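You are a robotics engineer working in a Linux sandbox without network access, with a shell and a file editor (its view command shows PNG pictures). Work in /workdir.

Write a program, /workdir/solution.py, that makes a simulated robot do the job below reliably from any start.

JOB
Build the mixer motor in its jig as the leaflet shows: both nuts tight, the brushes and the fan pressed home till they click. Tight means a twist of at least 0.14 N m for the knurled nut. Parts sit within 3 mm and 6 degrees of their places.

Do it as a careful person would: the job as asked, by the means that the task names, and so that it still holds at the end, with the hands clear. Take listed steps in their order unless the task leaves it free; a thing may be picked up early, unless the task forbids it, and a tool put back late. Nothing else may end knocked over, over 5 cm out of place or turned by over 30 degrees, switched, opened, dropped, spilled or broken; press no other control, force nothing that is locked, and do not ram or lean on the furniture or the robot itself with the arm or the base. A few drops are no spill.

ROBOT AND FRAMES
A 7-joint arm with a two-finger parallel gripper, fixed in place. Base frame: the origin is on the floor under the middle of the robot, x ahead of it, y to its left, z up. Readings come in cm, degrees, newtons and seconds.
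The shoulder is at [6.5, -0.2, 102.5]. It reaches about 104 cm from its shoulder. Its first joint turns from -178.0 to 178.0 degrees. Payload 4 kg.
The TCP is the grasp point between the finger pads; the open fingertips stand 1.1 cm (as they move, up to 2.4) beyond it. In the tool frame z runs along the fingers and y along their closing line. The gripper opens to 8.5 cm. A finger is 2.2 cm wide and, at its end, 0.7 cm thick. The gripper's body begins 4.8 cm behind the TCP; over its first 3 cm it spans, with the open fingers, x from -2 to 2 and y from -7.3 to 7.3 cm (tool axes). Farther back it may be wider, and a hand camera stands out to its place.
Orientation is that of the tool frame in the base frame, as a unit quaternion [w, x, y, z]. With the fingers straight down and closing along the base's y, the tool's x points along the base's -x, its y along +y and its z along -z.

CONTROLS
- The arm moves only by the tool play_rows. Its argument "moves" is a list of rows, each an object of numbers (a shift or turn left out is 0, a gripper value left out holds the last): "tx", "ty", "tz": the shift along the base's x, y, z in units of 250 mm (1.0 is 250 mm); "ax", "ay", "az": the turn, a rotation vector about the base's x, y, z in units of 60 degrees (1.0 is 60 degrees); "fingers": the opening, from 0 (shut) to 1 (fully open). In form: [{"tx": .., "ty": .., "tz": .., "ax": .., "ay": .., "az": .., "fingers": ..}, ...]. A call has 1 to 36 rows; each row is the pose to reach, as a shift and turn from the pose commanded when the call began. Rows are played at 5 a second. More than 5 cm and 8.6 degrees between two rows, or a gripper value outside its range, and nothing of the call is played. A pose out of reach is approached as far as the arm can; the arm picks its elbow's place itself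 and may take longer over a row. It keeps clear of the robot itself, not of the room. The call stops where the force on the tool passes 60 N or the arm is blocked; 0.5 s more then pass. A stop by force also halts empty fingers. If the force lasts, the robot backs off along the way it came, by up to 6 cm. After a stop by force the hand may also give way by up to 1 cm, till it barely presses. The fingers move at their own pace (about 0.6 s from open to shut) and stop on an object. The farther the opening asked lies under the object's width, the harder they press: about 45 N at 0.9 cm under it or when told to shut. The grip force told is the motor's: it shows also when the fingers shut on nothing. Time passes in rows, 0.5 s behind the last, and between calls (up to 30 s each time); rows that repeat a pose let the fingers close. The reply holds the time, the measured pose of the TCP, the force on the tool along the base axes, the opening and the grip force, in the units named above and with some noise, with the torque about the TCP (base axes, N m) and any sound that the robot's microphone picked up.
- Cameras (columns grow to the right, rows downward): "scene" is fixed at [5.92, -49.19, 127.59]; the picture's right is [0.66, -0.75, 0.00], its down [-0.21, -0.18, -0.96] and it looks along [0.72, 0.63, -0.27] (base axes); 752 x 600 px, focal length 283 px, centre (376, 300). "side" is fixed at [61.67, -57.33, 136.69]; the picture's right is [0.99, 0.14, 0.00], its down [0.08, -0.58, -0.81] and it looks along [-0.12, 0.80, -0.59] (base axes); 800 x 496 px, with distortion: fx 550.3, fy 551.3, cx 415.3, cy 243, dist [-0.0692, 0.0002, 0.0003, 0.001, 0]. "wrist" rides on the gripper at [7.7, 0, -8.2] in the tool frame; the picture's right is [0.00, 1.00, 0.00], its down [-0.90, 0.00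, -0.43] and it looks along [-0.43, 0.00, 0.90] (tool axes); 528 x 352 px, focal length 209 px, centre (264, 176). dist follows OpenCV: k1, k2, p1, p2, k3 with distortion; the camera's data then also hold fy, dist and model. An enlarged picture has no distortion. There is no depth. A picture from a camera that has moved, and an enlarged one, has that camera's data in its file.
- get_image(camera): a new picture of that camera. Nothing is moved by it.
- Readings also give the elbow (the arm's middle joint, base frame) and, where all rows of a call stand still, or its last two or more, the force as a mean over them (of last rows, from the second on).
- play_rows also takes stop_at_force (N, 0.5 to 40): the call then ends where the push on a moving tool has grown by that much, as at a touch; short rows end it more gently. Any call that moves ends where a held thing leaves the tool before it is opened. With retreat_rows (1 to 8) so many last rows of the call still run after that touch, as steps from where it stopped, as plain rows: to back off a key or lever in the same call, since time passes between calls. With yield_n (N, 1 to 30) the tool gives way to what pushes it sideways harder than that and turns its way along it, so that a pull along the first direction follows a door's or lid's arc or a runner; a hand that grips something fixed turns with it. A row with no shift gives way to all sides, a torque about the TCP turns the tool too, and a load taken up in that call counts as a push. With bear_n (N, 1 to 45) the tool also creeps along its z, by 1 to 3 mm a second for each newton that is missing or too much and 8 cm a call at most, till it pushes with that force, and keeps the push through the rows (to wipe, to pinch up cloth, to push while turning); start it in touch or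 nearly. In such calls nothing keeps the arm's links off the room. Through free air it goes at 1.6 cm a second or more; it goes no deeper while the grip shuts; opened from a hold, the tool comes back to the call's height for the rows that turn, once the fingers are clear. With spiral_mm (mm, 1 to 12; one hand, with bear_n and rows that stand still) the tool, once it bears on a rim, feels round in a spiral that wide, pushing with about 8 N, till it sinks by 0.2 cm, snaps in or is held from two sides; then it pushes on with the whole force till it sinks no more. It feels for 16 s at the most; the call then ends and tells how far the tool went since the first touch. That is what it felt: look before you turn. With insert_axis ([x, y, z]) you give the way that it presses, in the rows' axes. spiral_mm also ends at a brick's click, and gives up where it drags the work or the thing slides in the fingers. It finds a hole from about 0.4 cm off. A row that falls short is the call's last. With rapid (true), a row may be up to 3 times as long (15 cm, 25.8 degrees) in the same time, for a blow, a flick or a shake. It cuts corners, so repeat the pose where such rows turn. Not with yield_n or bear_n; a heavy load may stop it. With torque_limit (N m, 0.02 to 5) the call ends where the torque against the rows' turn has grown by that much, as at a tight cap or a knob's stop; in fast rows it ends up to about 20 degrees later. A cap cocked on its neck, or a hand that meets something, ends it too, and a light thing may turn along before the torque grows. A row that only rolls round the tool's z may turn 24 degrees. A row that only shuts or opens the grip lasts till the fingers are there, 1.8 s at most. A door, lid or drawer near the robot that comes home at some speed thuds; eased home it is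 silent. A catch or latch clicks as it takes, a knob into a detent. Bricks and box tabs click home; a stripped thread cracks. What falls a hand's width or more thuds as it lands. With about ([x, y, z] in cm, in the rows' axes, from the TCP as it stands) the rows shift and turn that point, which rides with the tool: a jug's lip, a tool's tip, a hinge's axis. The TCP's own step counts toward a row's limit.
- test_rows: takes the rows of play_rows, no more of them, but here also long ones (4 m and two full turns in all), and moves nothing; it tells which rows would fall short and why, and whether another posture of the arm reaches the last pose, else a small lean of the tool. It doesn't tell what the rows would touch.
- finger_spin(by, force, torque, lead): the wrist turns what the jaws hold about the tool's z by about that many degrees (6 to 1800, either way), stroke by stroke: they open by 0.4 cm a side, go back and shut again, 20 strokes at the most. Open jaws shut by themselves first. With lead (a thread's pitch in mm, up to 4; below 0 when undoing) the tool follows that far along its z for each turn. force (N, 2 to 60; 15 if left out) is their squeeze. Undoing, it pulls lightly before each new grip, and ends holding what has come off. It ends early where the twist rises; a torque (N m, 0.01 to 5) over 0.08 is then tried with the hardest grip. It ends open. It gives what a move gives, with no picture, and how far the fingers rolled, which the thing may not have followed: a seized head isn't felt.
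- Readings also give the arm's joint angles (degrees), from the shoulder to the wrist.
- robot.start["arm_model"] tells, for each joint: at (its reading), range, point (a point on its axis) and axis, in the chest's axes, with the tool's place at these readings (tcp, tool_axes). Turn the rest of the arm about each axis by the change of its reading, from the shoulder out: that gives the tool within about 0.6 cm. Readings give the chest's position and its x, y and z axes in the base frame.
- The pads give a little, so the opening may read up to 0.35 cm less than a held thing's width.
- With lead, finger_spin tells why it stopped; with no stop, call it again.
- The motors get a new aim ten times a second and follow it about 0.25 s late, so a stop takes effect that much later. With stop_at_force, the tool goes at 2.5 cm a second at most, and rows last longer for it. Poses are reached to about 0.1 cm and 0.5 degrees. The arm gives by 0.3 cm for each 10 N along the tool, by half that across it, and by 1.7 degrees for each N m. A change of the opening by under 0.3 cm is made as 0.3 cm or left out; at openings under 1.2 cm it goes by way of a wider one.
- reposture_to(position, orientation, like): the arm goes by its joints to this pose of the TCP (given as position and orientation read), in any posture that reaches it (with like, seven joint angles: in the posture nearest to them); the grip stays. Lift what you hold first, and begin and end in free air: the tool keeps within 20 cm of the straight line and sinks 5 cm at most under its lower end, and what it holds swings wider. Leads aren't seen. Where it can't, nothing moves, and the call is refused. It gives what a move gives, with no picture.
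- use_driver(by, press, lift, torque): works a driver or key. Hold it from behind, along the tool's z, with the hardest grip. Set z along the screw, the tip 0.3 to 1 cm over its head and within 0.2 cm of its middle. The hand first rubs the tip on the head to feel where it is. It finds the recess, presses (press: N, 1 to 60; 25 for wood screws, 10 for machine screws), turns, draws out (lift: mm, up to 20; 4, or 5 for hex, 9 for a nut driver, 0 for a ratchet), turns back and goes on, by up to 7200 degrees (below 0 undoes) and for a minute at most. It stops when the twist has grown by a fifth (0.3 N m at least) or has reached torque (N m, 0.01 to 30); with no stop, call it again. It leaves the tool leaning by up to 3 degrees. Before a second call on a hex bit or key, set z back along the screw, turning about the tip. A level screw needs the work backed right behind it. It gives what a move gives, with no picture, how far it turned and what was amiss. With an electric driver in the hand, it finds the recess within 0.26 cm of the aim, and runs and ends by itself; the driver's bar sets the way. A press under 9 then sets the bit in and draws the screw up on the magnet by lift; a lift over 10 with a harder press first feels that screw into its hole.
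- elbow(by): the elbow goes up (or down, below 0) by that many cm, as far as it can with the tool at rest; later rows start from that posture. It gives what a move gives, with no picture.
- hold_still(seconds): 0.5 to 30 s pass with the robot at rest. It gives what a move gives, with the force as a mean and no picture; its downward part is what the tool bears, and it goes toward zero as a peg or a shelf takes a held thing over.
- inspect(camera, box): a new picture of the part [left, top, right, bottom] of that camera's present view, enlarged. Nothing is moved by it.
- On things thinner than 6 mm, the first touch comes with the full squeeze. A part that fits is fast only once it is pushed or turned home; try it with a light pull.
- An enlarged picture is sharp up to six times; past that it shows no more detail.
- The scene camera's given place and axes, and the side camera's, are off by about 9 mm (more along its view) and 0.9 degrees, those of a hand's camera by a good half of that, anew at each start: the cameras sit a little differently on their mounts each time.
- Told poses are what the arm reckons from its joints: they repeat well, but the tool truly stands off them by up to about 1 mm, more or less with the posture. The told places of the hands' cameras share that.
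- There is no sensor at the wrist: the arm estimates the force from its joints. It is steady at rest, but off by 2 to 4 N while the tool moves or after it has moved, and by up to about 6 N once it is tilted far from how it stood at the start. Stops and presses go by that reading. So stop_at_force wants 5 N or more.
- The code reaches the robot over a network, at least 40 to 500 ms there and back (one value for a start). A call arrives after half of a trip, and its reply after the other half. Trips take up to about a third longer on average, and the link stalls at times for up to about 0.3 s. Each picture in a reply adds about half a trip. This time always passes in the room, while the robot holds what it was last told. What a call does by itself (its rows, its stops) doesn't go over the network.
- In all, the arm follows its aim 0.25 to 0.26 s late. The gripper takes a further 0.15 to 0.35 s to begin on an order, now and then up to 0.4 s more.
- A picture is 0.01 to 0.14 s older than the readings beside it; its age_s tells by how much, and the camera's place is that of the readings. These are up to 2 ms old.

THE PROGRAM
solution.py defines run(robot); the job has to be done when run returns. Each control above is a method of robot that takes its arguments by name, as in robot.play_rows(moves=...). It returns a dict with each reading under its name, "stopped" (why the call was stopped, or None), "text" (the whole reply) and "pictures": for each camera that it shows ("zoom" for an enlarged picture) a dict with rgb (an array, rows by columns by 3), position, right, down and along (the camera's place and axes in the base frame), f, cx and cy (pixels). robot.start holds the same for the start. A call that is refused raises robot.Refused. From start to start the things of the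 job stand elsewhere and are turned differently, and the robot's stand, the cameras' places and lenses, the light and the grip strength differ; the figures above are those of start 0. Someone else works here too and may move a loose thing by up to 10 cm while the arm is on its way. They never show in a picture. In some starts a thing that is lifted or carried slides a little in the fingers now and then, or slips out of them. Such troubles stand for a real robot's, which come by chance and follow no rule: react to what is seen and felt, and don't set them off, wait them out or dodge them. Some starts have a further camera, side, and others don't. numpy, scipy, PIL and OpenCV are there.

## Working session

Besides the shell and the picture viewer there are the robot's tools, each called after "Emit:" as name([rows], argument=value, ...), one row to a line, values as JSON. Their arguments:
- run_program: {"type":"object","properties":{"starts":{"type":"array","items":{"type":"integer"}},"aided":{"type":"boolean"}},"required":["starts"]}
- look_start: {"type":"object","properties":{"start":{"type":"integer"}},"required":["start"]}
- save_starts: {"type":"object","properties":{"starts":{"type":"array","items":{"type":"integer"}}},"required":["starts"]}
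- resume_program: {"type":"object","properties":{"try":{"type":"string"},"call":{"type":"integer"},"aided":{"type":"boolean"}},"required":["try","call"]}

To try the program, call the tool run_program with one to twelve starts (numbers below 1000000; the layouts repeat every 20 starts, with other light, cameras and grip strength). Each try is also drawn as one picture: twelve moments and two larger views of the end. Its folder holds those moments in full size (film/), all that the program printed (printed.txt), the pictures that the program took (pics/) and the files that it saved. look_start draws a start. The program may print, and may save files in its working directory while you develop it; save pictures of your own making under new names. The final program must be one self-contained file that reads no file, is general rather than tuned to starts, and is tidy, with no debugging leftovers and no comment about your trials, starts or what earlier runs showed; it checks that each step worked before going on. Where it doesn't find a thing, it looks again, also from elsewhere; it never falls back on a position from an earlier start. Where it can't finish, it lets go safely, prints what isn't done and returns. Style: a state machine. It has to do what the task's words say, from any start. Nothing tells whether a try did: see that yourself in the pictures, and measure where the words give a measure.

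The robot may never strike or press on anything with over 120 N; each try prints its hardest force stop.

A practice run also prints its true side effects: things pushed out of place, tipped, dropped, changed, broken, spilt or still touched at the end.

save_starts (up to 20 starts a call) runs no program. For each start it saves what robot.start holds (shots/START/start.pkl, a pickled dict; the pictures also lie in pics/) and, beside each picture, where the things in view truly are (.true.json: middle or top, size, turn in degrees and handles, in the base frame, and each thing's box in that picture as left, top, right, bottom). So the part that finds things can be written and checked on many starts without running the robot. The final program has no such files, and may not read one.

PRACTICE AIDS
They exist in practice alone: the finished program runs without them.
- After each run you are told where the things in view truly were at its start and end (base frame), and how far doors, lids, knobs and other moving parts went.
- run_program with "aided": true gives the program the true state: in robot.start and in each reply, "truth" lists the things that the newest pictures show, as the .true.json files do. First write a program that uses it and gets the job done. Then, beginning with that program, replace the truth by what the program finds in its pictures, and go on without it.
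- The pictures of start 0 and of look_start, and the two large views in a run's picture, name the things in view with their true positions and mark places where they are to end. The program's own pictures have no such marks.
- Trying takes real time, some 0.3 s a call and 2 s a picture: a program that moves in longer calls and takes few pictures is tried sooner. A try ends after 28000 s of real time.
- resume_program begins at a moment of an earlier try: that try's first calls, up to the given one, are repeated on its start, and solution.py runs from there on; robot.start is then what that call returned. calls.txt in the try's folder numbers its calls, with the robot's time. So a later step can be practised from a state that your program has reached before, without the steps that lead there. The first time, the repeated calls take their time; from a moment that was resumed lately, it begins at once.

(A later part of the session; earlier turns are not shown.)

```bash
cd /workdir; cat src/20_parts.py src/22_models.py src/45_world.py src/48_colour.py src/50_survey.py; cat /tmp/t24.py; cat dev/replica.py; cat /tmp/h3.py; cat mk.sh
```

```text
# ---------------------------------------------------------------- the hand

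def tip_reach(opening):
    """How far the fingertips stand beyond the TCP."""
    return 1.13 + math.sqrt(5.715 ** 2 - (opening / 2 - 0.55) ** 2) - 4.355


def hand_boxes(opening):
    """The hand as boxes in the tool's frame: low corners, high corners, radii of the upright edges."""
    tip, y = tip_reach(opening), opening / 2
    finger = [(1.1, y, y + 0.75, tip - 3.8, tip),
              (0.8, y + 0.7, y + 1.4, tip - 3.8, tip - 0.6),
              (1.95, y + 0.1, y + 1.7, tip - 5.2, tip - 3.8),
              (1.4, y + 0.1, y + 3.15, tip - 5.7, tip - 4.4),
              (1.95, 0.6 + y * 0.3, min(y + 4.4, 7.3), tip - 7.2, tip - 5.2),
              (1.95, 0.0, 6.2 + y * 0.26, -9.5, tip - 7.2)]
    boxes = [(-x, min(s * a, s * b), z0, x, max(s * a, s * b), z1, 0) for x, a, b, z0, z1 in finger for s in (1, -1)]
    boxes += [(-2.0, -3.8, -7.9, 2.0, 3.8, -4.8, 0),      # palm
              (-3.8, -3.8, -14.2, 3.8, 3.8, -7.9, 3.8),
              (-5.0, -1.6, -14.2, -3.5, 1.6, -10.0, 0),   # cable socket
              (3.0, -1.2, -14.0, 7.0, 1.2, -9.5, 0),      # camera and its bracket
              (5.5, -2.3, -12.5, 11.0, 2.3, -6.4, 0),
              (0.0, -4.8, -19.0, 8.0, 4.8, -14.2, 1.5),
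              (-4.8, -4.8, -36.0, 4.8, 4.8, -14.2, 4.8)]  # wrist
    boxes = np.array(boxes)
    return boxes[:, :3], boxes[:, 3:6], boxes[:, 6]


SEEN_BOXES = slice(0, 13)


def hand_gap(tool, opening, points, most=3.0):
    """The distance from the hand to the nearest of the points, up to `most`."""
    low, high, radius = hand_boxes(opening)
    local = carry(inv(tool), points)
    local = local[((local > low.min(0) - most) & (local < high.max(0) + most)).all(1)]
    gap = most
    for a, b, r in zip(low, high, radius):
        q = np.abs(local - (a + b) / 2) - (b - a) / 2
        q = q[q.max(1) < gap]
        if len(q):
            side = np.hypot(*np.maximum(q[:, :2] + r, 0).T) + np.minimum((q[:, :2] + r).max(1), 0) - r
            depth = np.minimum(np.maximum(side, q[:, 2]), 0)
            gap = min(gap, (np.hypot(np.maximum(side, 0), np.maximum(q[:, 2], 0)) + depth).min())
    return float(gap)


def hand_lowest(tool, opening):
    low, high, radius = hand_boxes(opening)
    up = tool[2, :3]
    half = (high - low) / 2 - radius[:, None] * (1, 1, 0)
    return float(((low + high) / 2 @ up - half @ np.abs(up) - radius * np.hypot(*up[:2])).min() + tool[2, 3])


# ---------------------------------------------------------------- the things
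# Each stands on z = 0 of its own frame; x runs from stud to stud.

STUD_X = 3.9
STUDS = ((STUD_X, 0), (-STUD_X, 0))
PEGS = [(x, 3.5) for x in (-6, 0, 6)]
FEET = [(a * 3.6, b * 1.6) for a in (1, -1) for b in (1, -1)]


def seat(z):
    """A bearing's seat on a plate whose top is at z."""
    return [disc(2.86, z, z + 0.4), hole(2.26, z, z + 0.32).shows((0,)), hole(2.26, z + 0.32, z + 0.4, top=2.42),
            hole(1.2, z - 0.6, z)]


SHAPES = {
    "jig": [Prism(15, 10, 0.02, 0, 1.8)]
           + [p for at in FEET for p in (hole(1.06, 1.0, 1.8, at).shows(), hole(1.06, 1.72, 1.8, at, top=1.22))]
           + [disc(0.8, 1.8, 1.83, (a * 6.5, b * 3.95)) for a in (1, -1) for b in (1, -1)],
    "board": [Prism(20, 12, 0.02, 0, 0.8)] + [disc(0.55, 0.8, 1.4, (x, -2.5)) for x in (-7.5, -2.5, 2.5, 7.5)]
             + [p for at in PEGS for p in (disc(1.4, 0.8, 1.4, at), disc(0.55, 1.4, 2.0, at))],
    "leaflet": [Prism(42, 29.7, 0.02, -0.2, 0, (0, 14.85))],
    "block": [Prism(8, 8, 0.02, 0, 2.4), hole(0.88, 0.6, 2.4).shows(), hole(0.88, 2.32, 2.4, top=1.04)],
    "lower bracket": [Prism(9.62, 5.02, 0.8, 1.12, 1.7)] + seat(1.7) + [disc(1.0, 0, 1.12, at) for at in FEET]
                     + [p for at in STUDS for p in (disc(1.2, 1.7, 5.0, at),
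                                                    disc(0.58, 5.0, 16.6, at).shows((0,), True),
                                                    disc(0.58, 16.6, 16.7, at, top=0.4).shows((1,)))],
    "bearing": [disc(2.2, 0, 0.7), hole(1.9, 0.66, 0.7).shows((1,)), disc(1.2, 0.6, 0.7),
                hole(1.9, 0, 0.04).shows((0,)), disc(1.2, 0, 0.1), hole(0.84, 0, 0.7)],
    "air baffle": [disc(6.1, 0, 1.7), Prism(9.2, 1.6, 0.75, 1.42, 1.7), hole(5.5, 0.3, 1.7), hole(3.9, 0, 0.3)]
                  + [hole(0.7, 1.42, 1.7, at) for at in STUDS],
    "field coil": [disc(5.7, 1.0, 6.2), Prism(9.18, 1.34, 0.66, 1.0, 6.2)]
                  + [Prism(4, 0.5, 0.02, 0.9, 6.3, (0, y), cut=True) for y in (3, -3)]
                  + [p.shows() for z0, z1 in ((0, 1.0), (6.2, 7.2))
                     for p in (disc(5.3, z0, z1), Prism(6, 1.5, 0.02, z0, z1, cut=True))]
                  + [hole(3.9, 0, 7.2).shows(), hole(3.9, 6.12, 6.2).shows((1,))]
                  + [p for at in STUDS for p in (hole(0.66, 0, 7, at).shows(), hole(0.66, 6.12, 6.2, at, top=0.82))],
    "armature": [disc(0.78, 0, 16.2), disc(0.6, 16.2, 17.6).shows((0,), True),
                 disc(0.6, 17.6, 17.7, top=0.44).shows((1,)), disc(1.04, 1.9, 3.4, top=1.66),
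                 disc(1.8, 3.4, 3.8, top=2.7).shows(), disc(2.7, 3.8, 4.6, top=3.3).shows(), disc(3.57, 4.6, 10),
                 disc(3.3, 10, 10.8, top=2.8).shows(), disc(2.8, 10.8, 11.3, top=1.9).shows(),
                 disc(2.38, 11.33, 13.5), disc(1.12, 13.5, 14.62, top=0.95)],
    "sleeve": [disc(1.2, 0, 4.2), hole(0.66, 0, 4.2).shows(), hole(0.66, 4.12, 4.2, top=0.82).shows((1,)),
               hole(0.82, 0, 0.08, top=0.66).shows((0,))],
    "upper bracket": [Prism(9.42, 2.5, 0.8, 2.5, 3.1), Prism(2.2, 6.4, 0.3, 2.5, 3.1)] + seat(3.1)
                     + [Prism(1.68, 1.7, 0.02, 0, 2.5, (0, y)) for y in (2.35, -2.35)]
                     + [hole(0.7, 2.5, 3.1, at) for at in STUDS],
    "nut": [disc(1.3, 0, 0.7), disc(1.88, 0.7, 1.6), hole(0.65, 0, 1.6)],
    "brush": [Prism(1.6, 1.4, 0.1, 0, 1.4, (-0.82, 0)), Prism(1.62, 0.6, 0.02, 0.42, 0.98, (0.89, 0))],
    "fan": [disc(5, 0.05, 0.24), disc(1.6, 0, 1.6)]
           + [Prism(4.96, 0.14, 0.02, 0.24, 1.22, angle=a).shows((1,)) for a in range(0, 180, 30)]
           + [hole(0.64, 0, 1.6)],
}
COARSE = {"jig": 0.25, "board": 0.25, "block": 0.25, "leaflet": 0.6}
SOLIDS = {name: Solid(prisms, COARSE.get(name, 0.12)) for name, prisms in SHAPES.items()}


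# ---------------------------------------------------------------- what stands on the bench, and ways past it

class Thing:
    def __init__(self, kind, placed):
        self.kind, self.pose = kind, placed
        self.fitted, self.examined, self.cornered, self.flat = False, False, False, True
        self.rolled, self.carbon = False, math.inf      # of a brush: if it lies on its side, and its carbon's width
        self.shifts = self.misses = 0
        self.tried = []         # poses of the tool from which it was to be picked up

    @property
    def solid(self):
        return SOLIDS[self.kind]

    @property
    def skin(self):
        return carry(self.pose, self.solid.skin)

    @property
    def centre(self):
        return carry(self.pose, self.solid.middle)


class Bench:
    def __init__(self, height):
        self.height, self.outline = height, np.zeros((0, 2))
        self.things, self.mirages = [], []

    def all(self, kind):
        return [thing for thing in self.things if thing.kind == kind]

    def loose(self):
        return [thing for thing in self.things if thing.kind in GRIPS and not thing.fitted]

    def support(self, points, kind=None):
        """The height of the table, jig or board at these points, or of a peg that this kind would sit on."""
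        height = np.full(points.shape[:-1], float(self.height))
        for thing in self.all("jig") + self.all("board"):
            local, plate = carry(inv(thing.pose), points)[..., :2], thing.solid.prisms[0]
            height[(np.abs(local) < plate.half).all(-1)] = self.height + plate.z1
            for peg in PEGS if thing.kind == "board" and kind in ("bearing", "nut") else ():
                height[np.linalg.norm(local - peg, axis=-1) < 1.0] = self.height + (1.4 if kind == "bearing" else 2.0)
        return height

    def screens(self, near, *ignored):
        """The things that may hide something near this point."""
        return [(thing.solid, thing.pose) for thing in self.things
                if thing not in ignored and np.linalg.norm(thing.centre - near) < thing.solid.size + 16]


class Room:
    """The free space over the bench, with some things left out and perhaps a load in the hand."""

    def __init__(self, bench, *ignored, load=None):
        self.bench, self.height, self.load = bench, bench.height, load
        self.points = np.vstack([thing.skin for thing in bench.things if thing not in ignored] + [np.full((1, 3), 1e3)])
        self.tree = cKDTree(self.points)

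    def hand_gap(self, tool, opening, most=3.0):
        return hand_gap(tool, opening, self.points, most)

    def lowest(self, tool, opening):
        """The height of the lowest point of the hand and its load."""
        return min(hand_lowest(tool, opening), math.inf if self.load is None else carry(tool, self.load)[:, 2].min())

    def gap(self, tool, opening, most=3.0):
        gap = min(self.hand_gap(tool, opening, most), self.lowest(tool, opening) - self.height)
        if self.load is not None:
            gap = min(gap, self.tree.query(carry(tool, self.load), distance_upper_bound=most)[0].min())
        return gap


def strain(arm, tool):
    """What a pose costs the arm: little in the middle of its range, infinity beyond it."""
    spare, bearing = arm.spare(tool), heading(tool[:3, 3] - arm.shoulder)
    if spare < 0 or abs(bearing) > 112:
        return math.inf
    roll = math.degrees(math.atan2(tool[1, 0] + tool[0, 1], tool[0, 0] - tool[1, 1]))
    return max(0, 3 - spare) / 3 + (wrap(roll - bearing) / 150) ** 4


def eased(arm, start, goal, pace):
    """Poses from one polar pose to another, gently started and ended."""
    way = goal - start
    shift_rows = np.linalg.norm([math.radians(way[0]) * max(start[1], goal[1]), way[1], way[2]]) / pace
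    turn_rows = (abs(way[0] + way[5]) + np.hypot(*way[3:5]) * (1 + abs(way[5]) / 90)) / 7.5
    rows = max(shift_rows, turn_rows)
    if rows < 0.005:
        return []
    steps = np.r_[0.3, 0.7, np.ones(max(0, math.ceil(rows - 2))), 0.7, 0.3] if rows > 1 else np.ones(2)
    return [arm.from_polar(start + way * share) for share in np.cumsum(steps) / steps.sum()]


def raised(arm, polar, level):
    """The polar pose at this height, drawn in as far as the arm needs."""
    polar = polar.copy()
    polar[2] = level
    for change in sorted(np.arange(-16, 13, 1.0), key=abs):
        if arm.spare(arm.from_polar(polar + np.eye(6)[1] * change)) > 0.2:
            return polar + np.eye(6)[1] * change
    return polar


def route(arm, room, start, goal, opening, pace):
    """A path from a polar pose to the goal that keeps clear of everything: direct, or else over the top."""
    origin, end = arm.from_polar(start), arm.polar(goal)
    if abs(end[5]) > 175 and abs(start[5] - end[5]) > 300:
        end[5] -= 360 * np.sign(end[5])
    first, last = room.gap(origin, opening), room.gap(goal, opening)

    def leg(a, b, most):
        """By how much a leg lacks the gap that it needs: `most`, or less near a tight end of the way."""
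        checked, slack = eased(arm, a, b, 1.2), 0.0
        if not all(arm.spare(tool) > -0.3 for tool in checked[::3]):
            return -5.0
        for tool in checked:
            need = min(most, first - 0.15 + 0.2 * apart(tool, origin), last - 0.15 + 0.2 * apart(tool, goal))
            slack = min(slack, room.gap(tool, opening, max(need, 0) + 0.1) - need)
        return slack

    if min(first, last) > 1 and leg(start, end, 2.2) >= 0:
        return eased(arm, start, end, pace)
    best, best_slack = None, -math.inf
    for level in max(start[2], end[2]) + np.arange(0, 40, 3.0):
        up, over = raised(arm, start, level), raised(arm, end, level)
        for corners in ([start, up, over, end],
                        [start, up, np.r_[up[0], min(up[1], 52), level, 0, 0, up[5]],
                         np.r_[over[0], min(over[1], 52), level, 0, 0, over[5]], over, end]):
            needs = [min(first, 0.8) - 0.15] + [2.2] * (len(corners) - 3) + [min(last, 0.8) - 0.15]
            worst = min(leg(a, b, need) for a, b, need in zip(corners, corners[1:], needs))
            if worst > best_slack + 0.05 or worst >= 0:
                best, best_slack = corners, worst
            if worst >= 0:
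                break
        if best_slack >= 0:
            break
    if best_slack < -0.6:
        raise Trouble("no free way for the arm")
    return [tool for a, b in zip(best, best[1:]) for tool in eased(arm, a, b, pace)]


# ---------------------------------------------------------------- colours, measured against the table's blue

def ramp(x, start, end):
    return np.clip((x - start) / (end - start), 0, 1)


def table_colour(pictures):
    """The mean colour of the bluest things in sight."""
    pixels = np.vstack([rgb[::4, ::4, :3].reshape(-1, 3) for rgb in pictures]).astype(np.float32) + 2
    pixels = pixels[pixels.sum(1) > np.percentile(pixels.sum(1), 25)]
    blueness = pixels[:, 2] / pixels[:, 0]
    return np.median(pixels[blueness > np.percentile(blueness, 85) * 0.9], axis=0)


HUES = {
    "table": lambda light, warm, green: ramp(warm, 0.32, 0.18) * ramp(light, -1.2, -0.8),
    "pale": lambda light, warm, green: ramp(warm, 0.2, 0.36) * ramp(warm, 0.85, 0.7) * ramp(light, -0.7, -0.3),
    "dark": lambda light, warm, green: ramp(light - np.clip(warm, 0, 0.4), -0.7, -1.1) * ramp(warm, 1.1, 0.8),
    "wood": lambda light, warm, green: (ramp(warm, 0.7, 0.85) * ramp(warm, 1.4, 1.2)
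                                        * ramp(green, 0, 0.03) * ramp(light, -0.8, -0.5)),
    "brown": lambda light, warm, green: ramp(warm, 0.7, 0.85) * ramp(green, 0.04, 0.01) * ramp(green, -0.17, -0.11),
    "red": lambda light, warm, green: ramp(warm, 0.7, 1.0) * ramp(green, -0.1, -0.2),
    "copper": lambda light, warm, green: ramp(warm, 1.1, 1.3) * ramp(green, -0.17, -0.08),
}


def hue_map(view, *hues):
    """How far each pixel has one of these hues, from 0 to 1."""
    rgb = cv2.GaussianBlur(view.rgb, (0, 0), 0.7).astype(np.float32) + 2
    r, g, b = np.moveaxis(np.log(rgb / view.eye.table), -1, 0)
    light, warm = (r + g + b) / 3, r - b
    table = np.abs(warm) < 0.15
    if table.mean() > 0.05:
        light = light - np.percentile(light[table], 60)
    return np.minimum(sum(HUES[hue](light, warm, g - (r + b) / 2) for hue in hues), 1).astype(np.float32)


def silhouette(view, solid, placed, grow=0.0):
    """The pixels that a solid covers, with a rim of `grow` cm."""
    local = carry(inv(view.camera) @ placed, solid.skin)
    local = local[local[:, 2] > 3]
    pixels = np.round(view.pixels(local)).astype(int)
    mask = np.zeros(view.rgb.shape[:2], np.uint8)
    inside = view.holds(pixels, -1)
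    if not inside.any():
        return mask > 0
    mask[pixels[inside, 1], pixels[inside, 0]] = 1
    scale = view.f / local[inside, 2].min()
    bridge = 1.7 * solid.step * scale + 1
    mask = cv2.distanceTransform(1 - mask, cv2.DIST_L2, 3) <= bridge + grow * scale
    return binary_fill_holes(cv2.distanceTransform(mask.astype(np.uint8), cv2.DIST_L2, 3) > bridge)


# ---------------------------------------------------------------- survey and calibration

def on_plane(view, pixels, height):
    camera = view.camera
    rays = np.c_[(pixels - view.centre) / view.f, np.ones(len(pixels))] @ camera[:3, :3].T
    return camera[:3, 3] + rays * (height - camera[2, 3]) / np.minimum(rays[:, 2:], -1e-3)


def table_height(views):
    """The height at which the views agree best on the marks of the blue table top."""
    marks = []
    for view in views:
        grey = np.log(view.smooth(1.5).sum(-1) + 10)
        table = cv2.blur(hue_map(view, "table"), (21, 21)) > 0.8
        detail = np.clip(grey - cv2.GaussianBlur(grey, (0, 0), 6), -0.1, 0.1)
        marks.append(np.where(table, detail, 0).astype(np.float32))
    pixels = np.stack(np.meshgrid(*(np.arange(4, size, 6) for size in views[0].size)), -1).reshape(-1, 2)
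    heights = views[0].camera[2, 3] - np.arange(22, 65, 0.4)
    scores = np.zeros(len(heights))
    for i, view in enumerate(views):
        own = marks[i][pixels[:, 1], pixels[:, 0]]
        spots = pixels[own != 0]
        for other, mark in zip(views[i + 1:i + 4], marks[i + 1:i + 4]):
            if len(spots) > 50 and apart(other.tool, view.tool) > 5:
                grid = np.stack([other.project(on_plane(view, spots, z)) for z in heights]).astype(np.float32)
                scores += cv2.remap(mark, grid[..., 0], grid[..., 1], cv2.INTER_LINEAR) @ own[own != 0]
    return float(heights[scores.argmax()])


def find_jig(views, table):
    """The best match to the jig among the patches of bare wood."""
    best = (None, 0.0)
    for view in views:
        wood = cv2.blur(hue_map(view, "wood"), (3, 3)) > 0.5
        for patch in cv2.findContours(wood.astype(np.uint8), cv2.RETR_EXTERNAL, cv2.CHAIN_APPROX_SIMPLE)[0]:
            outline = on_plane(view, patch[:, 0].astype(float), table + 1.5)[:, :2].astype(np.float32)
            (x, y), (length, width), angle = cv2.minAreaRect(outline)
            if length < width:
                length, width, angle = width, length, angle + 90
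            if abs(length - 15.5) < 3 and abs(width - 10.5) < 3:
                found = search(SOLIDS["jig"], pose((x, y, table), turn(Z, angle)), [view], 1.8, 0.3, (-3, 0, 3), 1.8)
                best = max(best, found, key=lambda pair: pair[1])
    return best[0]


def calibrate(eye, views, jig):
    """Set the camera's mount so that all views agree on the jig. Returns the jig's pose and the misfit."""
    solid = SOLIDS["jig"]
    marks = np.array([(a * 6.5, b * 4, 1.8) for a in (1, -1) for b in (1, -1)] + [(*at, 1.8) for at in FEET])
    seen = []
    for view in views:
        placed, _ = search(solid, jig, [view], 2.4, 0.3, (-2.5, 0, 2.5), 2.1)
        placed, share = refine(solid, placed, [view], (1, 1, 1, 1.5, 1.5, 2), 0.5)
        if share > 0.4:
            seen.append((view, view.project(carry(placed, marks))))
    if len(seen) < 5:
        return jig, math.inf
    sigma = np.array([0.6, 0.6, 0.9, 0.6, 0.6, 0.6, 3, 3, 3, 5])

    def unpack(x):
        return eye.told @ twist(x[:6]), nudged(jig, np.r_[x[6:9], 0, 0, x[9]])

    def misfits(x):
        mount, placed = unpack(x)
        local = [carry(inv(view.tool @ mount) @ placed, marks) for view, _ in seen]
        return np.concatenate([((view.pixels(p) - pixels) * p[:, 2:] / view.f).ravel()
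                               for (view, pixels), p in zip(seen, local)])

    x = least_squares(lambda x: np.r_[misfits(x) / 0.08, x / sigma], np.zeros(10), loss="soft_l1").x
    eye.mount, placed = unpack(x)
    eye.doubt = 0.25
    return placed, float(np.median(np.abs(misfits(x))))
exec(open('/workdir/dev/replica.py').read())
class R: calls=0; start={}
LOG['robot']=R(); RESUME='077_start403/x'; VERBOSE=True
job,state,_=U(open('runs/092_start403/s0250_1_take_stock.pkl','rb')).load()
a=job.bench.all('armature')[0]; print(a.centre, a.pose[:3,2], a.examined)
chart=Chart(job.bench, job.views, job.jig.centre, 62)
p,s=chart.confirm(a.kind, likely_turns(a.kind, a.pose), False, a); print('confirm', carry(p,a.solid.middle), p[:3,2], s)
job.take_stock()
a=job.bench.all('armature')[0]; print(a.centre, a.pose[:3,2])
print('changes', [g[:3,3] for g in chart.changes(job.first_chart,'bearing')])
import json, glob, re, sys, time
exec(open('/workdir/solution.py').read())
from PIL import Image
np.set_printoptions(precision=2, suppress=True, linewidth=200)
def note(what, *a, **kw):
    if what == 'census' and VERBOSE and kw['found']: print('   ', [(t.kind, round(s, 2), t.centre.round(1).tolist()) for s, t in kw['found'][:5]])
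VERBOSE = False
class Replica:
    def __init__(self, run):
        d = '/workdir/runs/' + run
        calls = [int(l.split()[0]) for l in open(d + '/calls.txt') if l.split()[-1] == 'inspect']
        self.pics = dict(zip(calls, sorted(glob.glob(d + '/pics/*_zoom.png'), key=lambda f: int(os.path.basename(f).split('_')[0]))))
        class R: start = pickle.load(open(sorted(glob.glob('/workdir/shots/*/start.pkl'))[0], 'rb')); Refused = KeyError
        self.job = Job(R())
    def views(self, lo, hi):
        out = []
        for c, f in self.pics.items():
            if lo <= c <= hi:
                z = json.load(open(f[:-3] + 'json')); z = z.get('camera', z); z['rgb'] = np.array(Image.open(f))
                out.append(View(z, camera_pose(z) @ inv(self.job.arm.eye.told), 8.5, self.job.arm.eye))
        return out
    def begin(self, last_survey, last_cal):
        job = self.job; views = self.views(0, last_survey)
        job.arm.eye.table = table_colour([v.rgb for v in views[:8]])
        job.views = [v for v in views if hue_map(v, 'table').mean() > 0.02]
        placed = find_jig(job.views, table_height(job.views))
        job.jig = Thing('jig', calibrate(job.arm.eye, self.views(last_survey + 1, last_cal), placed)[0])
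        job.bench = Bench(job.jig.pose[2, 3]); job.bench.things.append(job.jig); job.searches = 2
        job.take_stock()
        return job
def hook(job, state):
    arm, thing = job.arm, job.part
    job.withdraw(); job.set_down(); job.examine(thing)
    out = heading(thing.centre - arm.shoulder)
    cands = [g for c, g in grasps(thing, arm, job.bench.height, (60,), False)]
    g = min(cands, key=lambda g: abs(arm.polar(thing.pose @ g.hold)[5] + 60) / 30 + abs(carry(inv(g.hold), (0, 0, 0.42))[0] + 0.7) * 10)
    job.take(thing, g); arm.go(shift(z=4) @ arm.tool, 0.7)
    flat = arm.tool @ inv(job.hold)
    goals = [at_rest(thing.solid, turn(Z, yaw) @ turn(arm.tool[:3, 1], a) @ flat[:3, :3], np.r_[thing.centre[:2], job.bench.height]) @ job.hold for a in (90, -90) for yaw in (0, 30, -30)]
    goal = min(goals, key=lambda t: t[2, 2] * 10 + strain(arm, t))
    goal = shift(z=max(0.0, job.bench.height + 0.1 - hand_lowest(goal, 2.2))) @ goal
    job.travel(shift(z=3) @ goal); job.edge_on(goal, 0.2); job.let_go(); arm.go(arm.tool @ shift(z=-4.5), 0.8)
    job.bench.things.remove(thing)
    return 'survey'
PATIENCE = 4
#!/bin/bash
# mk.sh [resume.pkl] [stop tuple] [from state] [hook file]
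cd /workdir
{ cat src/*.py; echo "RESUME = '$1'; STOP = ${2:-None}; FROM_STATE = '$3'"; cat dev/harness.py; [ -n "$4" ] && cat $4; } > solution.py
python -m py_compile solution.py
```

```bash
cd /workdir; sed -n 295,456p src/80_job.py
```

```text
                break
            self.travel(shift(z=3 if placed is not None else 4) @ goal)
        if self.edge_on(shift(z=0.7) @ goal, 0.5, 9):
            arm.go(shift(z=0.5) @ goal, 0.2)
            arm.go(goal, 0.1, stop_at_force=7)
        self.check_hold(least=1)
        self.let_go()
        thing.examined, thing.flat, thing.shifts = False, True, thing.shifts + (placed is not None)
        arm.go(arm.tool @ shift(z=-4.5), 0.8)
        if placed is None:
            raise Trouble(f"the {thing.kind} had to be put back", "choose")
        if topples(thing.kind, placed):
            self.bench.things.remove(thing)
            raise Trouble(f"the {thing.kind} had to be left to topple", "survey")
        return "choose"

    # -- fitting a part

    @property
    def home(self):
        """The part's place in the motor, as the hand camera last had it."""
        return self.bias @ self.frame @ self.placing.home

    @property
    def way(self):
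        return self.frame[:3, :3] @ self.step.way

    def goal(self, short):
        """The tool's pose with the held part this far short of home."""
        return pose(-self.way * short) @ self.home @ self.hold

    def shortfall(self):
        placed = self.arm.tool @ inv(self.hold) if self.held else self.part.pose
        return float((self.home[:3, 3] - placed[:3, 3]) @ self.way)

    def bring(self):
        """Settle how the part, as it lies in the fingers now, is to go in, and carry it to the motor."""
        self.check_hold()
        if self.unsure:
            raise Trouble(f"the {self.step.kind} has slid too far in the fingers")
        placing = best_placing(self.arm, self.room(), self.step, self.frame, self.hold, self.grasp.grip.width)
        if placing.home is None:
            raise Trouble(f"the {self.step.kind} can't be fitted as it is held")
        self.bias, self.placing = np.eye(4), placing
        note("placing", cost=placing.cost, drop=placing.drop, polar=self.arm.polar(self.goal(0)))
        self.arm.heard, self.fast, self.mends = [], self.step.kind not in MENDS, 0
        (self.travel if self.entering else self.convey)(self.goal(self.step.lead + self.step.hover))
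        self.entering = True
        return "aim"

    def anchor(self, view, point, reach=9.0, kinds=None):
        """How the motor's parts round this point stand off their recorded places, as this view has them."""
        def moved(x):
            return pose(point) @ twist(x) @ pose(-point)

        sights = []
        for thing in [self.jig] + self.done:
            if kinds is None or thing.kind in kinds:
                local = carry(inv(thing.pose), point)
                near = thing.solid.within(lambda p, q=local: np.linalg.norm(p - q, axis=1) < reach)
                sights.append((view, near, lambda x, at=thing.pose: moved(x) @ at, self.bench.screens(point, thing)))
        x, _ = align(sights, (0.1, 0.1, 0.04, 0.05, 0.05, 0.3), 0.35)
        note("anchor", x=x, share=_, show=([view], [(s[1], s[2](x)) for s in sights]))
        return moved(x)

    def backed_off(self):
        """The tool's pose with the part drawn straight back to where it is aimed from."""
        return pose(-self.way * max(0.0, self.step.lead + self.step.hover - self.shortfall())) @ self.arm.tool

    def heed_slide(self, least):
        if self.check_hold(least=least) or self.unsure:
            self.arm.go(self.backed_off(), 0.5)
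            raise Trouble(f"the {self.step.kind} has slid in the fingers", "bring")

    def aim(self):
        """Look at the part and its place together, and line them up."""
        arm, step = self.arm, self.step
        self.heed_slide(0)
        entry = carry(self.frame @ self.placing.home, (0, 0, 0)) - self.way * step.lead
        around = np.array([(a, b, 0) for a in (-0.6, 0.6) for b in (-0.6, 0.6)] + [(0, 0, -0.8)])
        self.bias = self.anchor(arm.look_at(entry + step.guide[0] * around, 0.5), entry, *step.guide)
        self.line_up()
        if step.kind == "brush":
            return "plug"
        self.heed_slide(1)
        return "insert"

    def line_up(self):
        """Creep up to the entry, correcting as the part comes on."""
        arm, step = self.arm, self.step
        for gap in (0.9, 0.5, 0.35, 0.25, 0.2, 0.2):
            arm.go(self.goal(step.lead + gap), 0.4 if gap > 0.6 else 0.2)
            off = ((arm.tool - self.goal(step.lead + gap)) @ inv(self.hold))[:3, 3]
            if gap < 0.4 and np.linalg.norm(np.cross(off, self.way)) < 0.04:
                break
        note("aimed", gap=gap, off=off)

    def feed(self, end):
        """Go on, slowly at first, until the part is this far short of home. Returns whether it got there."""
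        first = max(end, self.shortfall() - 0.9)
        return self.edge_on(self.goal(first), 0.1) and (first == end or self.edge_on(self.goal(end), 0.3))

    def insert(self):
        """Feed the part in. Where it is held up, see whether it has slid, and try a little to each side."""
        arm, step, drop = self.arm, self.step, self.placing.drop
        tries, centre, deepest = 0, self.bias, self.shortfall()
        side, enough = unit(np.cross(self.way, self.frame[:3, 0])), max(drop, step.tight) + 0.25
        while not self.feed(drop if drop > 0.4 else -0.4) and self.shortfall() > enough:
            slid = self.check_hold(least=1)
            short = self.shortfall()
            note("held up", short=short, force=arm.force, tries=tries)
            astray = farthest(self.held.solid, arm.tool @ inv(self.hold), self.goal(short) @ inv(self.hold))
            if tries == len(PECKS) or slid and astray > 0.8:
                raise Trouble(f"the {step.title} does not go in")
            if short < enough:
                break
            if short < deepest - 0.6:
                tries, centre, deepest = 0, self.bias, short
            arm.go(pose(-self.way * 0.4) @ arm.tool, 0.2)
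            radius, angle = PECKS[tries]
            self.bias, tries = pose(turn(self.way, angle) @ side * radius * (not slid)) @ centre, tries + 1
            arm.go(self.goal(short + 0.3), 0.1)
        note("inserted", short=self.shortfall(), force=arm.force, off=arm.tool[:3, 3] - self.goal(0)[:3, 3])
        if step.title == "lower bearing" and self.press(self.goal(0), 12, 0.3) > 0.3:
            arm.go(self.goal(self.shortfall() + 0.03), 0.1)
        if step.title in ("upper bearing", "fan"):
            self.press(self.goal(0), 46 if step.kind == "fan" else 12)
        if step.kind in ("bearing", "nut"):
            self.let_go()
            return MENDS[step.kind]
        return "release"

    def press(self, home, most, slack=None):
        """Push toward this pose of the tool, on its line, till a click is heard or the force is `most`; then ease off.

        With `slack`, a stop that near to the pose will do; held up farther off, the tool feels round in a small circle.
        Returns how far short of the pose it stopped.
        """
        arm, way, side = self.arm, self.way, unit(np.cross(self.way, self.frame[:3, 0]))
        arm.aim, start, rest = arm.tool, arm.tool, arm.force
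        offsets, offset, gain, stride = iter(CIRCLES), np.zeros(3), 0.0, 0.0
        for _ in range(70):
            error = home[:3, 3] + offset - arm.tool[:3, 3]
            ahead, pushing = error @ way, (rest - arm.force) @ way
            note("push", short=ahead, off=error - way * ahead, force=arm.force, sound=arm.heard)
            if "snap" in arm.heard or ahead < -0.45 or slack and ahead < slack and gain < 0.03 and pushing > 20:
                break
            if pushing > most - 1.5:
                radius, angle = next(offsets, (None, None))
                if slack is None or ahead < slack or radius is None:
                    break
                error = error - offset
                offset = turn(way, angle) @ side * radius
                error = error + offset
            stride = np.clip((most - pushing) / 24, -0.1, 0.55 if gain > 0.6 * stride > 0 and ahead > 1.1 else 0.25)
            before = arm.tool[:3, 3]
            if not arm.push(way * stride + 0.8 * (error - way * ahead), 0.2):
                break
            gain = (arm.tool[:3, 3] - before) @ way
        eased_off = pose(way * ((arm.tool[:3, 3] - start[:3, 3]) @ way) + offset) @ start
        arm.play(arm.line(arm.aim, eased_off, 0.4), base=arm.aim)
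        return ahead
```

```bash
cd /workdir; cat src/70_hand.py src/62_staging.py
```

```text
# ---------------------------------------------------------------- the hand at work

SQUEEZE = {"air baffle": 0.6, "fan": 0.9}       # how far under a thing's width the fingers are told to go, if not 1 cm


def fit_in_hand(view, thing, grip, guess, screens, spread, usual):
    """The pose of a held thing, and the share of its contour found.

    One picture tells distances poorly, so the plainest account that fits is taken: the thing lies within
    `spread` of the guess; or, with less than the `usual` share there, it has sunk and turned, or slid any way.
    """
    axes, pivot = view.tool[:3, :3], (*grip.at, (grip.z0 + grip.z1) / 2)
    span = np.arange(-20, 21) * 0.11
    offsets = np.array([(x, 0, z) for x in span for z in span]) @ axes.T
    doubts = 0.06 * np.hypot(offsets[:, 0], offsets[:, 1]) + np.where(offsets[:, 2] > 0, 0.06, -0.02) * offsets[:, 2]

    def placing(x):
        """For a shift, then turns about the closing line, the thing's axis and the tool's x."""
        rotation = turn(axes[:, 1], x[3]) @ turn(guess[:3, 2], x[4]) @ turn(axes[:, 0], x[5])
        return nudged(guess, np.r_[x[:3], rotvec(rotation)], pivot)

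    def scan(pitches, rolls):
        turns = [np.array([0, 0, 0, pitch, roll, 0.0]) for pitch in pitches for roll in rolls]
        scores = np.array([sweep(thing.solid, placing(x), offsets, [view], 0.11, screens) - doubts for x in turns])
        best, offset = np.unravel_index(scores.argmax(), scores.shape)
        return np.r_[offsets[offset], turns[best][3:]]

    def fit(start, sigma, margin):
        x, share = align([(view, thing.solid, placing, screens)], (*sigma, 0.4), 0.3, start)
        return share - margin, placing(x), share

    near = fit(None, (*spread, 1), 0)
    if near[0] > 0.92 * usual:
        return near[1:]
    step = float(np.clip(18 / thing.solid.size, 2.0, 8))
    slid = scan(np.arange(-round(45 / step), round(45 / step) + 1) * step, [0])
    if thing.kind not in ROUND:
        slid = scan([slid[3]], np.arange(-5, 6) * 2.5)
        slid = scan(slid[3] + np.arange(-3, 4) * step, [slid[4]])
    fits = [near, fit(slid, (0.04, 0.04, 2, 20, 6), 0.06), fit(slid, (2, 2, 2, 20, 6), 0.16)]
    note("hand fit", shares=[found[2] for found in fits])
    return max(fits, key=lambda found: found[0])[1:]


def carbon_width(view, placed):
    """The width of a brush's carbon across the face that is uppermost: the mean of that by tint and by brightness."""
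    across, along = np.meshgrid(np.arange(0.1, 0.5, 0.004), np.linspace(0.7, 1.55, 30))
    edges = []
    for side in (1, -1):
        points = carry(placed, np.dstack([along, side * across, np.ones_like(along)]))
        colours = view.sample(view.project(points), 1.0).mean(0)
        carbon, ground = colours[:10].mean(0), colours[-20:].mean(0)
        for contrast in (ground - unit(carbon) * (ground @ unit(carbon)), (ground - carbon) * (0, 0, 1)):
            edges.append(across[0, (colours - (carbon + ground) / 2) @ contrast < 0].max(initial=0.1) + 0.004)
    return 2 * np.mean(edges)


class Worker:
    """Looking, carrying and gripping, with a record of the bench and of what the hand holds."""

    def __init__(self, robot):
        self.arm, self.bench = Arm(robot), None
        self.held = self.grasp = self.hold = self.origin = None
        self.unsure, self.shares = False, []

    def room(self, *ignored):
        load = carry(inv(self.hold), self.held.solid.skin[::2]) if self.held else None
        return Room(self.bench, self.held, *ignored, load=load)

    # -- moving

    def approach(self, goal, opening=None):
        """Follow a free way toward the goal. Returns whether the tool got there."""
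        arm = self.arm
        for _ in range(4):
            path = route(arm, self.room(), arm.here(), goal, opening or arm.opening, 2.5 if self.held else 4.0)
            if arm.play(path or [goal], opening) or not arm.shied:
                break
        if arm.stopped and not arm.shied:
            raise Trouble("the arm was stopped on its way")
        if 1.0 < apart(arm.tool, goal) < 4.0:
            arm.go(goal, 2.0)
        return apart(arm.tool, goal) < 1.0 and np.linalg.norm(rotvec(goal @ inv(arm.tool))) < 5

    def rise(self, anew=False):
        """Go up into the free air, and take the arm's usual posture there if it has lost it, or `anew`."""
        arm = self.arm
        bearing, roll = arm.here()[[0, 5]]
        if arm.joints[5] < 0 and abs(arm.joints[4]) > 60:       # a mirrored wrist has its range on the other side
            roll = min(roll, -60) if arm.joints[6] > 0 else max(roll, 60)
        arrived = self.approach(arm.from_polar([bearing, 45, arm.shoulder[2] + 8, 0, 0, np.clip(roll, -140, 140)]))
        if (anew or arm.twisted or not arrived) and arm.tool[2, 3] > arm.shoulder[2]:
            arm.reposture()

    def travel(self, goal, opening=None):
        """Go there past everything. The fingers narrow at the start of the way, but widen at its end."""
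        arm = self.arm
        narrow = opening if opening is not None and opening < arm.opening else None
        if arm.twisted or not self.approach(goal, narrow):
            self.rise(anew=True)
            if not self.approach(goal, narrow):
                raise Trouble("the arm fell short")
        if opening is not None and opening > arm.opening + 0.3:
            arm.set_fingers(opening)

    def peril(self, tool):
        """How bad a fall of the load from here would be: by its height, and how near the edge or far out it is."""
        load = carry(tool @ inv(self.hold), self.held.solid.middle)
        edge, distance = inset(self.bench.outline, load[None])[0], math.dist(load[:2], self.arm.shoulder[:2])
        return (load[2] - self.bench.height) * (0.1 + ramp(edge, 28, 4) ** 2 + ramp(distance, 62, 86) ** 2)

    def convey(self, goal):
        """Carry the load there; low at first and up only over the middle of the table, where that is safer."""
        arm, room, low = self.arm, self.room(), self.arm.polar(goal)
        low[2] -= room.lowest(goal, arm.opening) - self.bench.height - 4.5

        def cost(*stops):
            starts = [arm.here()] + [arm.polar(stop) for stop in stops]
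            try:
                return sum(self.peril(tool) for start, stop in zip(starts, stops)
                           for tool in route(arm, room, start, stop, arm.opening, 2.5))
            except Trouble:
                return math.inf

        options = [(0.8 * cost(goal), goal)]
        for swung in range(-24, 25, 8):
            stops = [arm.from_polar(np.r_[low[0] + swung, distance, low[2:]]) for distance in range(56, 72, 3)]
            stops = [stop for stop in stops if arm.spare(stop) > 2 and room.gap(stop, arm.opening) > 2.5]
            for stop in sorted(stops, key=self.peril)[:1]:
                options.append((cost(stop, goal), stop))
        stop = min(options, key=lambda option: option[0])[1]
        note("convey", costs=[option[0] for option in options], stop=arm.polar(stop))
        if stop is not goal and not arm.twisted:
            self.approach(stop)
        self.travel(goal)

    def edge_on(self, goal, pace, force=7):
        """Go straight on toward the goal until the tool is really held up. Returns whether it got there."""
        arm = self.arm
        for _ in range(8):
            before = apart(arm.tool, goal)
            if arm.go(goal, pace, stop_at_force=force):
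                return True
            if before - apart(arm.tool, goal) < 0.07:
                break
        return False

    # -- looking

    def viewpoints(self, point, distance):
        """Poses from which the hand camera has this point before it, clear of the fingers."""
        arm = self.arm
        bearing = arm.polar(pose(point))[0]
        ray = unit(arm.eye.mount[:3, :3] @ (0, -0.1, 1))
        for lean in (0, -15, -30, -45, 15):
            for roll in range(-140, 141, 35):
                rotation = arm.from_polar([bearing, 1, 0, 0, lean, roll])[:3, :3]
                yield pose(point - rotation @ (arm.eye.mount[:3, 3] + ray * distance), rotation), abs(lean) / 60

    def view_of(self, thing, earlier, margin):
        """Go where the thing shows well, from a new side, and take its picture."""
        arm, room = self.arm, self.room()
        points = carry(thing.pose, thing.solid.contours(carry(inv(thing.pose), thing.centre + 30 * Z))[:, :3])
        middle, size = (points.min(0) + points.max(0)) / 2, np.linalg.norm(np.ptp(points, axis=0)) / 2
        screens, ranked, roll = self.bench.screens(middle, thing), [], arm.here()[5]
        for extra in (0, 4, 8, 14):
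            for tool, cost in self.viewpoints(middle, 12.4 + 1.3 * (size + margin) + extra):
                sight = carry(tool, arm.eye.mount[:3, 3]) - middle
                cost += extra / 10 + strain(arm, tool)
                cost += apart(tool, arm.tool) / 60 + abs(arm.polar(tool)[5] - roll) / 250
                cost += sum(max(0, 42 - between(sight, view.camera[:3, 3] - middle)) / 14 for view in earlier)
                cost += max(0, between(sight, Z) - 35) / 15
                ranked.append((cost, tool))
        best_cost, best = math.inf, None
        for cost, tool in sorted(ranked, key=lambda pair: pair[0]):
            if cost < best_cost and room.gap(tool, FULL_OPEN) > 2.5:
                hidden, eye = np.zeros(len(points[::8]), bool), carry(tool, arm.eye.mount[:3, 3])
                for solid, at in screens:
                    hidden |= solid.hides(carry(inv(at), points[::8] + 0.1 * Z), carry(inv(at), eye))
                if cost + 4 * hidden.mean() < best_cost:
                    best_cost, best = cost + 4 * hidden.mean(), tool
        if best is None:
            raise Trouble(f"there is no place from which to see the {thing.kind}")
        self.travel(best, FULL_OPEN)
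        return arm.look_at(points, margin)

    def views_of(self, thing, margin=2.0):
        first = self.view_of(thing, [], margin)
        return [first, self.view_of(thing, [first], margin)]

    # -- gripping

    def take(self, thing, grasp):
        """Grip the thing, after a last look at it from close by; after a miss, a little lower."""
        arm, opening = self.arm, open_wide(grasp.grip)
        thing.tried.append(thing.pose @ grasp.hold)
        self.travel(thing.pose @ grasp.hold @ shift(z=-4.5), opening)
        view = arm.look_at(thing.skin[::10], 0.8)
        screens = self.bench.screens(thing.centre, thing)
        placed, share = refine(thing.solid, thing.pose, [view], (0.15, 0.15, 0.02, 0.2, 0.2, 0.5), 0.3, screens)
        note("pre-grasp", thing, placed, share, [view])
        if share < 0.33:
            thing.examined = False
            raise Trouble(f"the {thing.kind} is no longer there")
        thing.pose = placed
        goal = shift(z=-0.07 * (thing.misses % 3)) @ thing.pose @ grasp.hold
        if not self.edge_on(goal, 0.4):
            thing.misses = 0
            arm.go(arm.tool @ shift(z=-4), 1.0)
            raise Trouble(f"the fingers met something at the {thing.kind}")
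        for _ in range(3):
            if apart(goal, arm.tool) > 0.06:
                arm.go(goal, 0.5)
        arm.set_fingers(max(0.0, grasp.grip.width - SQUEEZE.get(thing.kind, 1.0)))
        note("closed", width=arm.opening, want=grasp.grip.width, force=arm.force, err=arm.tool[:3, 3] - goal[:3, 3])
        if not -0.5 < arm.opening - grasp.grip.width < 0.25:
            arm.set_fingers(opening)
            arm.go(arm.tool @ shift(z=-4), 1.0)
            thing.misses += 1
            raise Trouble(f"the fingers missed the {thing.kind}")
        hold = inv(thing.pose) @ arm.tool
        hold = hold @ shift(y=carry(inv(hold), (*grasp.grip.at, grasp.grip.z1))[1])
        self.held, self.grasp, self.hold, self.shares = thing, grasp, hold, [0.4]
        arm.gripping = True
        self.check_hold((0.08, 0.08, 0.015, 0.3))
        self.origin = arm.tool

    def check_hold(self, spread=None, least=0.0):
        """See how the thing lies in the fingers; record that if it has moved by `least`. Returns whether it slid."""
        arm, thing, before = self.arm, self.held, self.hold
        notable = 0.1 + 0.025 * thing.solid.size
        if spread is None:      # seen from right above, a small thing hardly shows its height
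            sight = arm.tool[:3, :3] @ (arm.eye.mount[:3, 3] - carry(inv(self.hold), thing.solid.middle))
            spread = (0.03, 0.03, 0.3 if thing.solid.size > 3 else 0.02 + 0.28 * ramp(between(sight, Z), 15, 32), 2.0)
        for _ in range(2):
            view = arm.look_at(carry(arm.tool @ inv(self.hold), thing.solid.skin[::10]), 1.0)
            guess = view.tool @ inv(self.hold)
            screens = self.bench.screens(guess[:3, 3], thing)
            placed, share = fit_in_hand(view, thing, self.grasp.grip, guess, screens, spread, max(self.shares))
            self.shares.append(share)
            moved = farthest(thing.solid, guess, placed)
            note("in hand", thing, placed, share, [view], by=moved, slid=(inv(view.tool) @ placed @ self.hold)[:3, 3], turn=rotvec(inv(view.tool) @ placed @ self.hold))
            if share > 0.3 and moved > least * notable:
                self.hold = inv(placed) @ view.tool
            if moved < 0.6:
                break
        thing.pose = arm.tool @ inv(self.hold)
        swung = between(self.hold[2, :3], self.grasp.hold[2, :3]) > (4 if thing.kind == "armature" else 20)
        pinch = (*self.grasp.grip.at, self.grasp.grip.z1)
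        crept = math.dist(carry(inv(self.hold), pinch), carry(inv(self.grasp.hold), pinch))
        self.unsure = share < 0.3 or swung or crept > 1.0
        note("SLID", when=self.unsure or farthest(thing.solid, inv(before), inv(self.hold)) > notable, kind=thing.kind, by=farthest(thing.solid, inv(before), inv(self.hold)), unsure=self.unsure)
        return farthest(thing.solid, inv(before), inv(self.hold)) > notable

    def check_carbon(self):
        """See that the brush in the hand has a wide face of its carbon uppermost: on its side it does not go in."""
        brush, view = self.held, self.arm.look_at(carry(self.arm.tool @ inv(self.hold), self.held.solid.skin), 1.0)
        width = carbon_width(view, view.tool @ inv(self.hold))
        note("carbon", width=1000 * width)
        brush.rolled, brush.carbon = width < min(0.574, brush.carbon + 0.018), width
        if brush.rolled:
            raise Trouble("the brush lies on its side")

    def let_go(self):
        arm, thing, width = self.arm, self.held, self.grasp.grip.width
        thing.pose, arm.gripping = arm.tool @ inv(self.hold), False
        self.held = self.grasp = self.hold = None
        arm.set_fingers(min(FULL_OPEN, width + 0.8))


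# ---------------------------------------------------------------- putting a thing down for a better grasp

def topples(kind, rotation):
    """Whether a flat thing that is let go of in this attitude falls over onto its foot."""
    if kind not in ("air baffle", "upper bracket", "fan") or not 45 < between(rotation[:3, 2], Z) < 75:
        return False
    skin = SOLIDS[kind].skin @ rotation[:3, :3].T
    return (skin[skin[:, 2].argmin()] - skin.mean(0))[:2] @ unit(rotation[:2, 2]) > 0.2


class Staging:
    """Ways to put a thing down on bare table. `sequel` tells what it then costs to go on with it."""

    def __init__(self, arm, bench, thing, sequel):
        self.arm, self.bench, self.thing, self.sequel = arm, bench, thing, sequel
        self.room, self.sequels, self.known = Room(bench, thing), {}, {}
        others = [other for other in bench.things + bench.mirages if other is not thing]
        self.taken = cKDTree(np.vstack([other.skin[:, :2] for other in others]))
        self.spots = self.free_spots()

    def free_spots(self):
        """Points with room round them within easy reach, well apart, each with its cost."""
        arm, jig = self.arm, self.bench.all("jig")[0]
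        polar = np.array([(bearing, distance) for bearing in np.arange(-40, 100, 2.0) for distance in range(40, 68, 2)])
        angle = np.radians(polar[:, 0])
        points = arm.shoulder[:2] + polar[:, 1:] * np.c_[np.cos(angle), np.sin(angle)]
        clear = self.taken.query(points)[0] - min(self.thing.solid.size, 4.5)
        edge = inset(self.bench.outline, points) - min(self.thing.solid.size, 4.5)
        costs = (3 * ramp(clear, 5.5, 0.8) + 2 * ramp(edge, 10, 2) + ramp(np.abs(polar[:, 1] - 54), 5, 16)
                 + ramp(np.linalg.norm(points - jig.centre[:2], axis=1), 18, 8)
                 + np.linalg.norm(points - self.thing.centre[:2], axis=1) / 50)
        spots = []
        for i in np.argsort(costs):
            alone = all(math.dist(points[i], spot[:2]) > 6 for _, spot in spots)
            if alone and clear[i] > 0.8 and edge[i] > 2 and len(spots) < 6:
                spots.append((costs[i], np.r_[points[i], self.bench.height]))
        return spots

    def after(self, index, placed):
        """What it costs to go on with the thing once it is put down so at this spot."""
        if topples(self.thing.kind, placed):
            placed = at_rest(self.thing.solid, swing(placed[:3, 2], Z) @ placed[:3, :3], self.spots[index][1])
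        lying = abs(placed[2, 2]) < 0.5
        yaw = heading(placed[:, 2]) if lying else 0 if self.thing.kind in (*ROUND, "fan") else heading(placed[:, 0])
        key = (index, round(placed[2, 2], 1), round(yaw / 30) % 12)
        if key not in self.sequels:
            self.sequels[key] = self.sequel(Thing(self.thing.kind, placed))
        return self.sequels[key]

    def attitudes(self, hold):
        """How the thing, held so, might be put down. A flat one, held from below, may be left to topple upright."""
        kind, closing, fingers = self.thing.kind, hold[:3, 1] * (1, 1, 0), hold[:3, 2]
        if abs(hold[2, 1]) > 0.7:
            return [swing(up, Z) for up in ups(kind, KINDS[kind].rests + KINDS[kind].falls, -fingers)]
        resting = [turn(closing, angle) for angle in range(0, 360, 90) if rests_well(kind, turn(closing, angle))]
        resting += [swing(up, Z) for up in ups(kind, KINDS[kind].falls, -fingers)]
        tipped = [turn(closing, angle) for angle in (61, -61, 69, -69) if fingers[2] > 0]
        return resting + [rotation for rotation in tipped if topples(kind, rotation)]

    def best(self, hold, width):
        """The cheapest pose in which to put the thing down, held so, and its cost."""
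        arm, kind, solid, options = self.arm, self.thing.kind, self.thing.solid, []
        for rotation in self.attitudes(hold):
            lean = between(rotation @ hold[:3, 2], -Z)
            for index, (cost, point) in enumerate(self.spots if lean < 81 else ()):
                cost += max(0.0, lean - 63) / 4
                first = at_rest(solid, rotation, point)
                drop = self.bench.height - hand_lowest(first @ hold, width + 0.8)
                if drop < {"brush": 0.45, "bearing": 0.6}.get(kind, 0.1):
                    for yaw in range(0, 360, 30):
                        placed = nudged(first, (0, 0, 0, 0, 0, yaw), solid.middle)
                        options.append((cost + 4 * max(drop, 0) + strain(arm, placed @ hold), index, placed))
        best_cost, best = math.inf, None
        for cost, index, placed in sorted(options, key=lambda option: option[0]):
            if cost < best_cost:
                footprint, tool = carry(placed, solid.skin[::5]), placed @ hold
                clear, edge = self.taken.query(footprint[:, :2])[0].min(), inset(self.bench.outline, footprint).min()
                if clear < 0.8 or edge < 1.5:
                    continue
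                gap = self.room.hand_gap(tool, min(width + 0.8, FULL_OPEN), 1.0)
                cost += strain(arm, tool @ shift(z=-4.5)) + 2 * tightness(gap, 0.5)
            if cost < best_cost:
                cost += self.after(index, placed)
            if cost < best_cost:
                best_cost, best = cost, placed
        return best_cost, best

    def grasp(self):
        """The cheapest grasp with which to shift the thing, and its cost."""
        def place_cost(grasp):
            hold = grasp.hold
            if self.thing.kind in (*ROUND, "fan"):
                hold = spin(Z, -heading(hold[:, 1])) @ hold
            key = (np.round(hold, 1) + 0.0).tobytes()
                self.known[key] = self.best(hold, grasp.grip.width)[0]

        def unease(grasp):
            """For a leaning hand, and for the lever of the thing's weight."""
            pinch = carry(thing.pose, (*grasp.grip.at, (grasp.grip.z0 + grasp.grip.z1) / 2))
            return between((thing.pose @ grasp.hold)[:3, 2], -Z) / 50 + math.dist(pinch[:2], thing.centre[:2]) / 2.5

        thing = self.thing
        floors = [self.bench.support(thing.centre)] + [self.bench.height + 0.8] * thing.cornered
        candidates = [(cost + unease(grasp) + 2 * shallow, grasp) for shallow, floor in enumerate(floors)
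                      for cost, grasp in grasps(thing, self.arm, floor, range(-180, 180, 10), False)]
        return best_grasp(self.arm, self.room, thing, candidates, place_cost)


def lies_on(upper, lower):
    """Whether a thing that does not rest flat has some of its body right over the other."""
    if upper.flat or np.linalg.norm(upper.centre - lower.centre) > upper.solid.size + lower.solid.size:
        return False
    above, below = upper.skin, lower.skin
    distance, nearest = cKDTree(below[:, :2]).query(above[:, :2])
    near = distance < 0.3
    return bool(near.any() and above[near, 2].mean() > below[nearest[near], 2].mean())


def crowds(thing, frame):
    """Whether a loose thing lies where the lower bracket is to stand."""
    return bool((np.abs(carry(inv(frame), thing.skin)[:, :2]) < (5.3, 3.2)).all(1).any())
```

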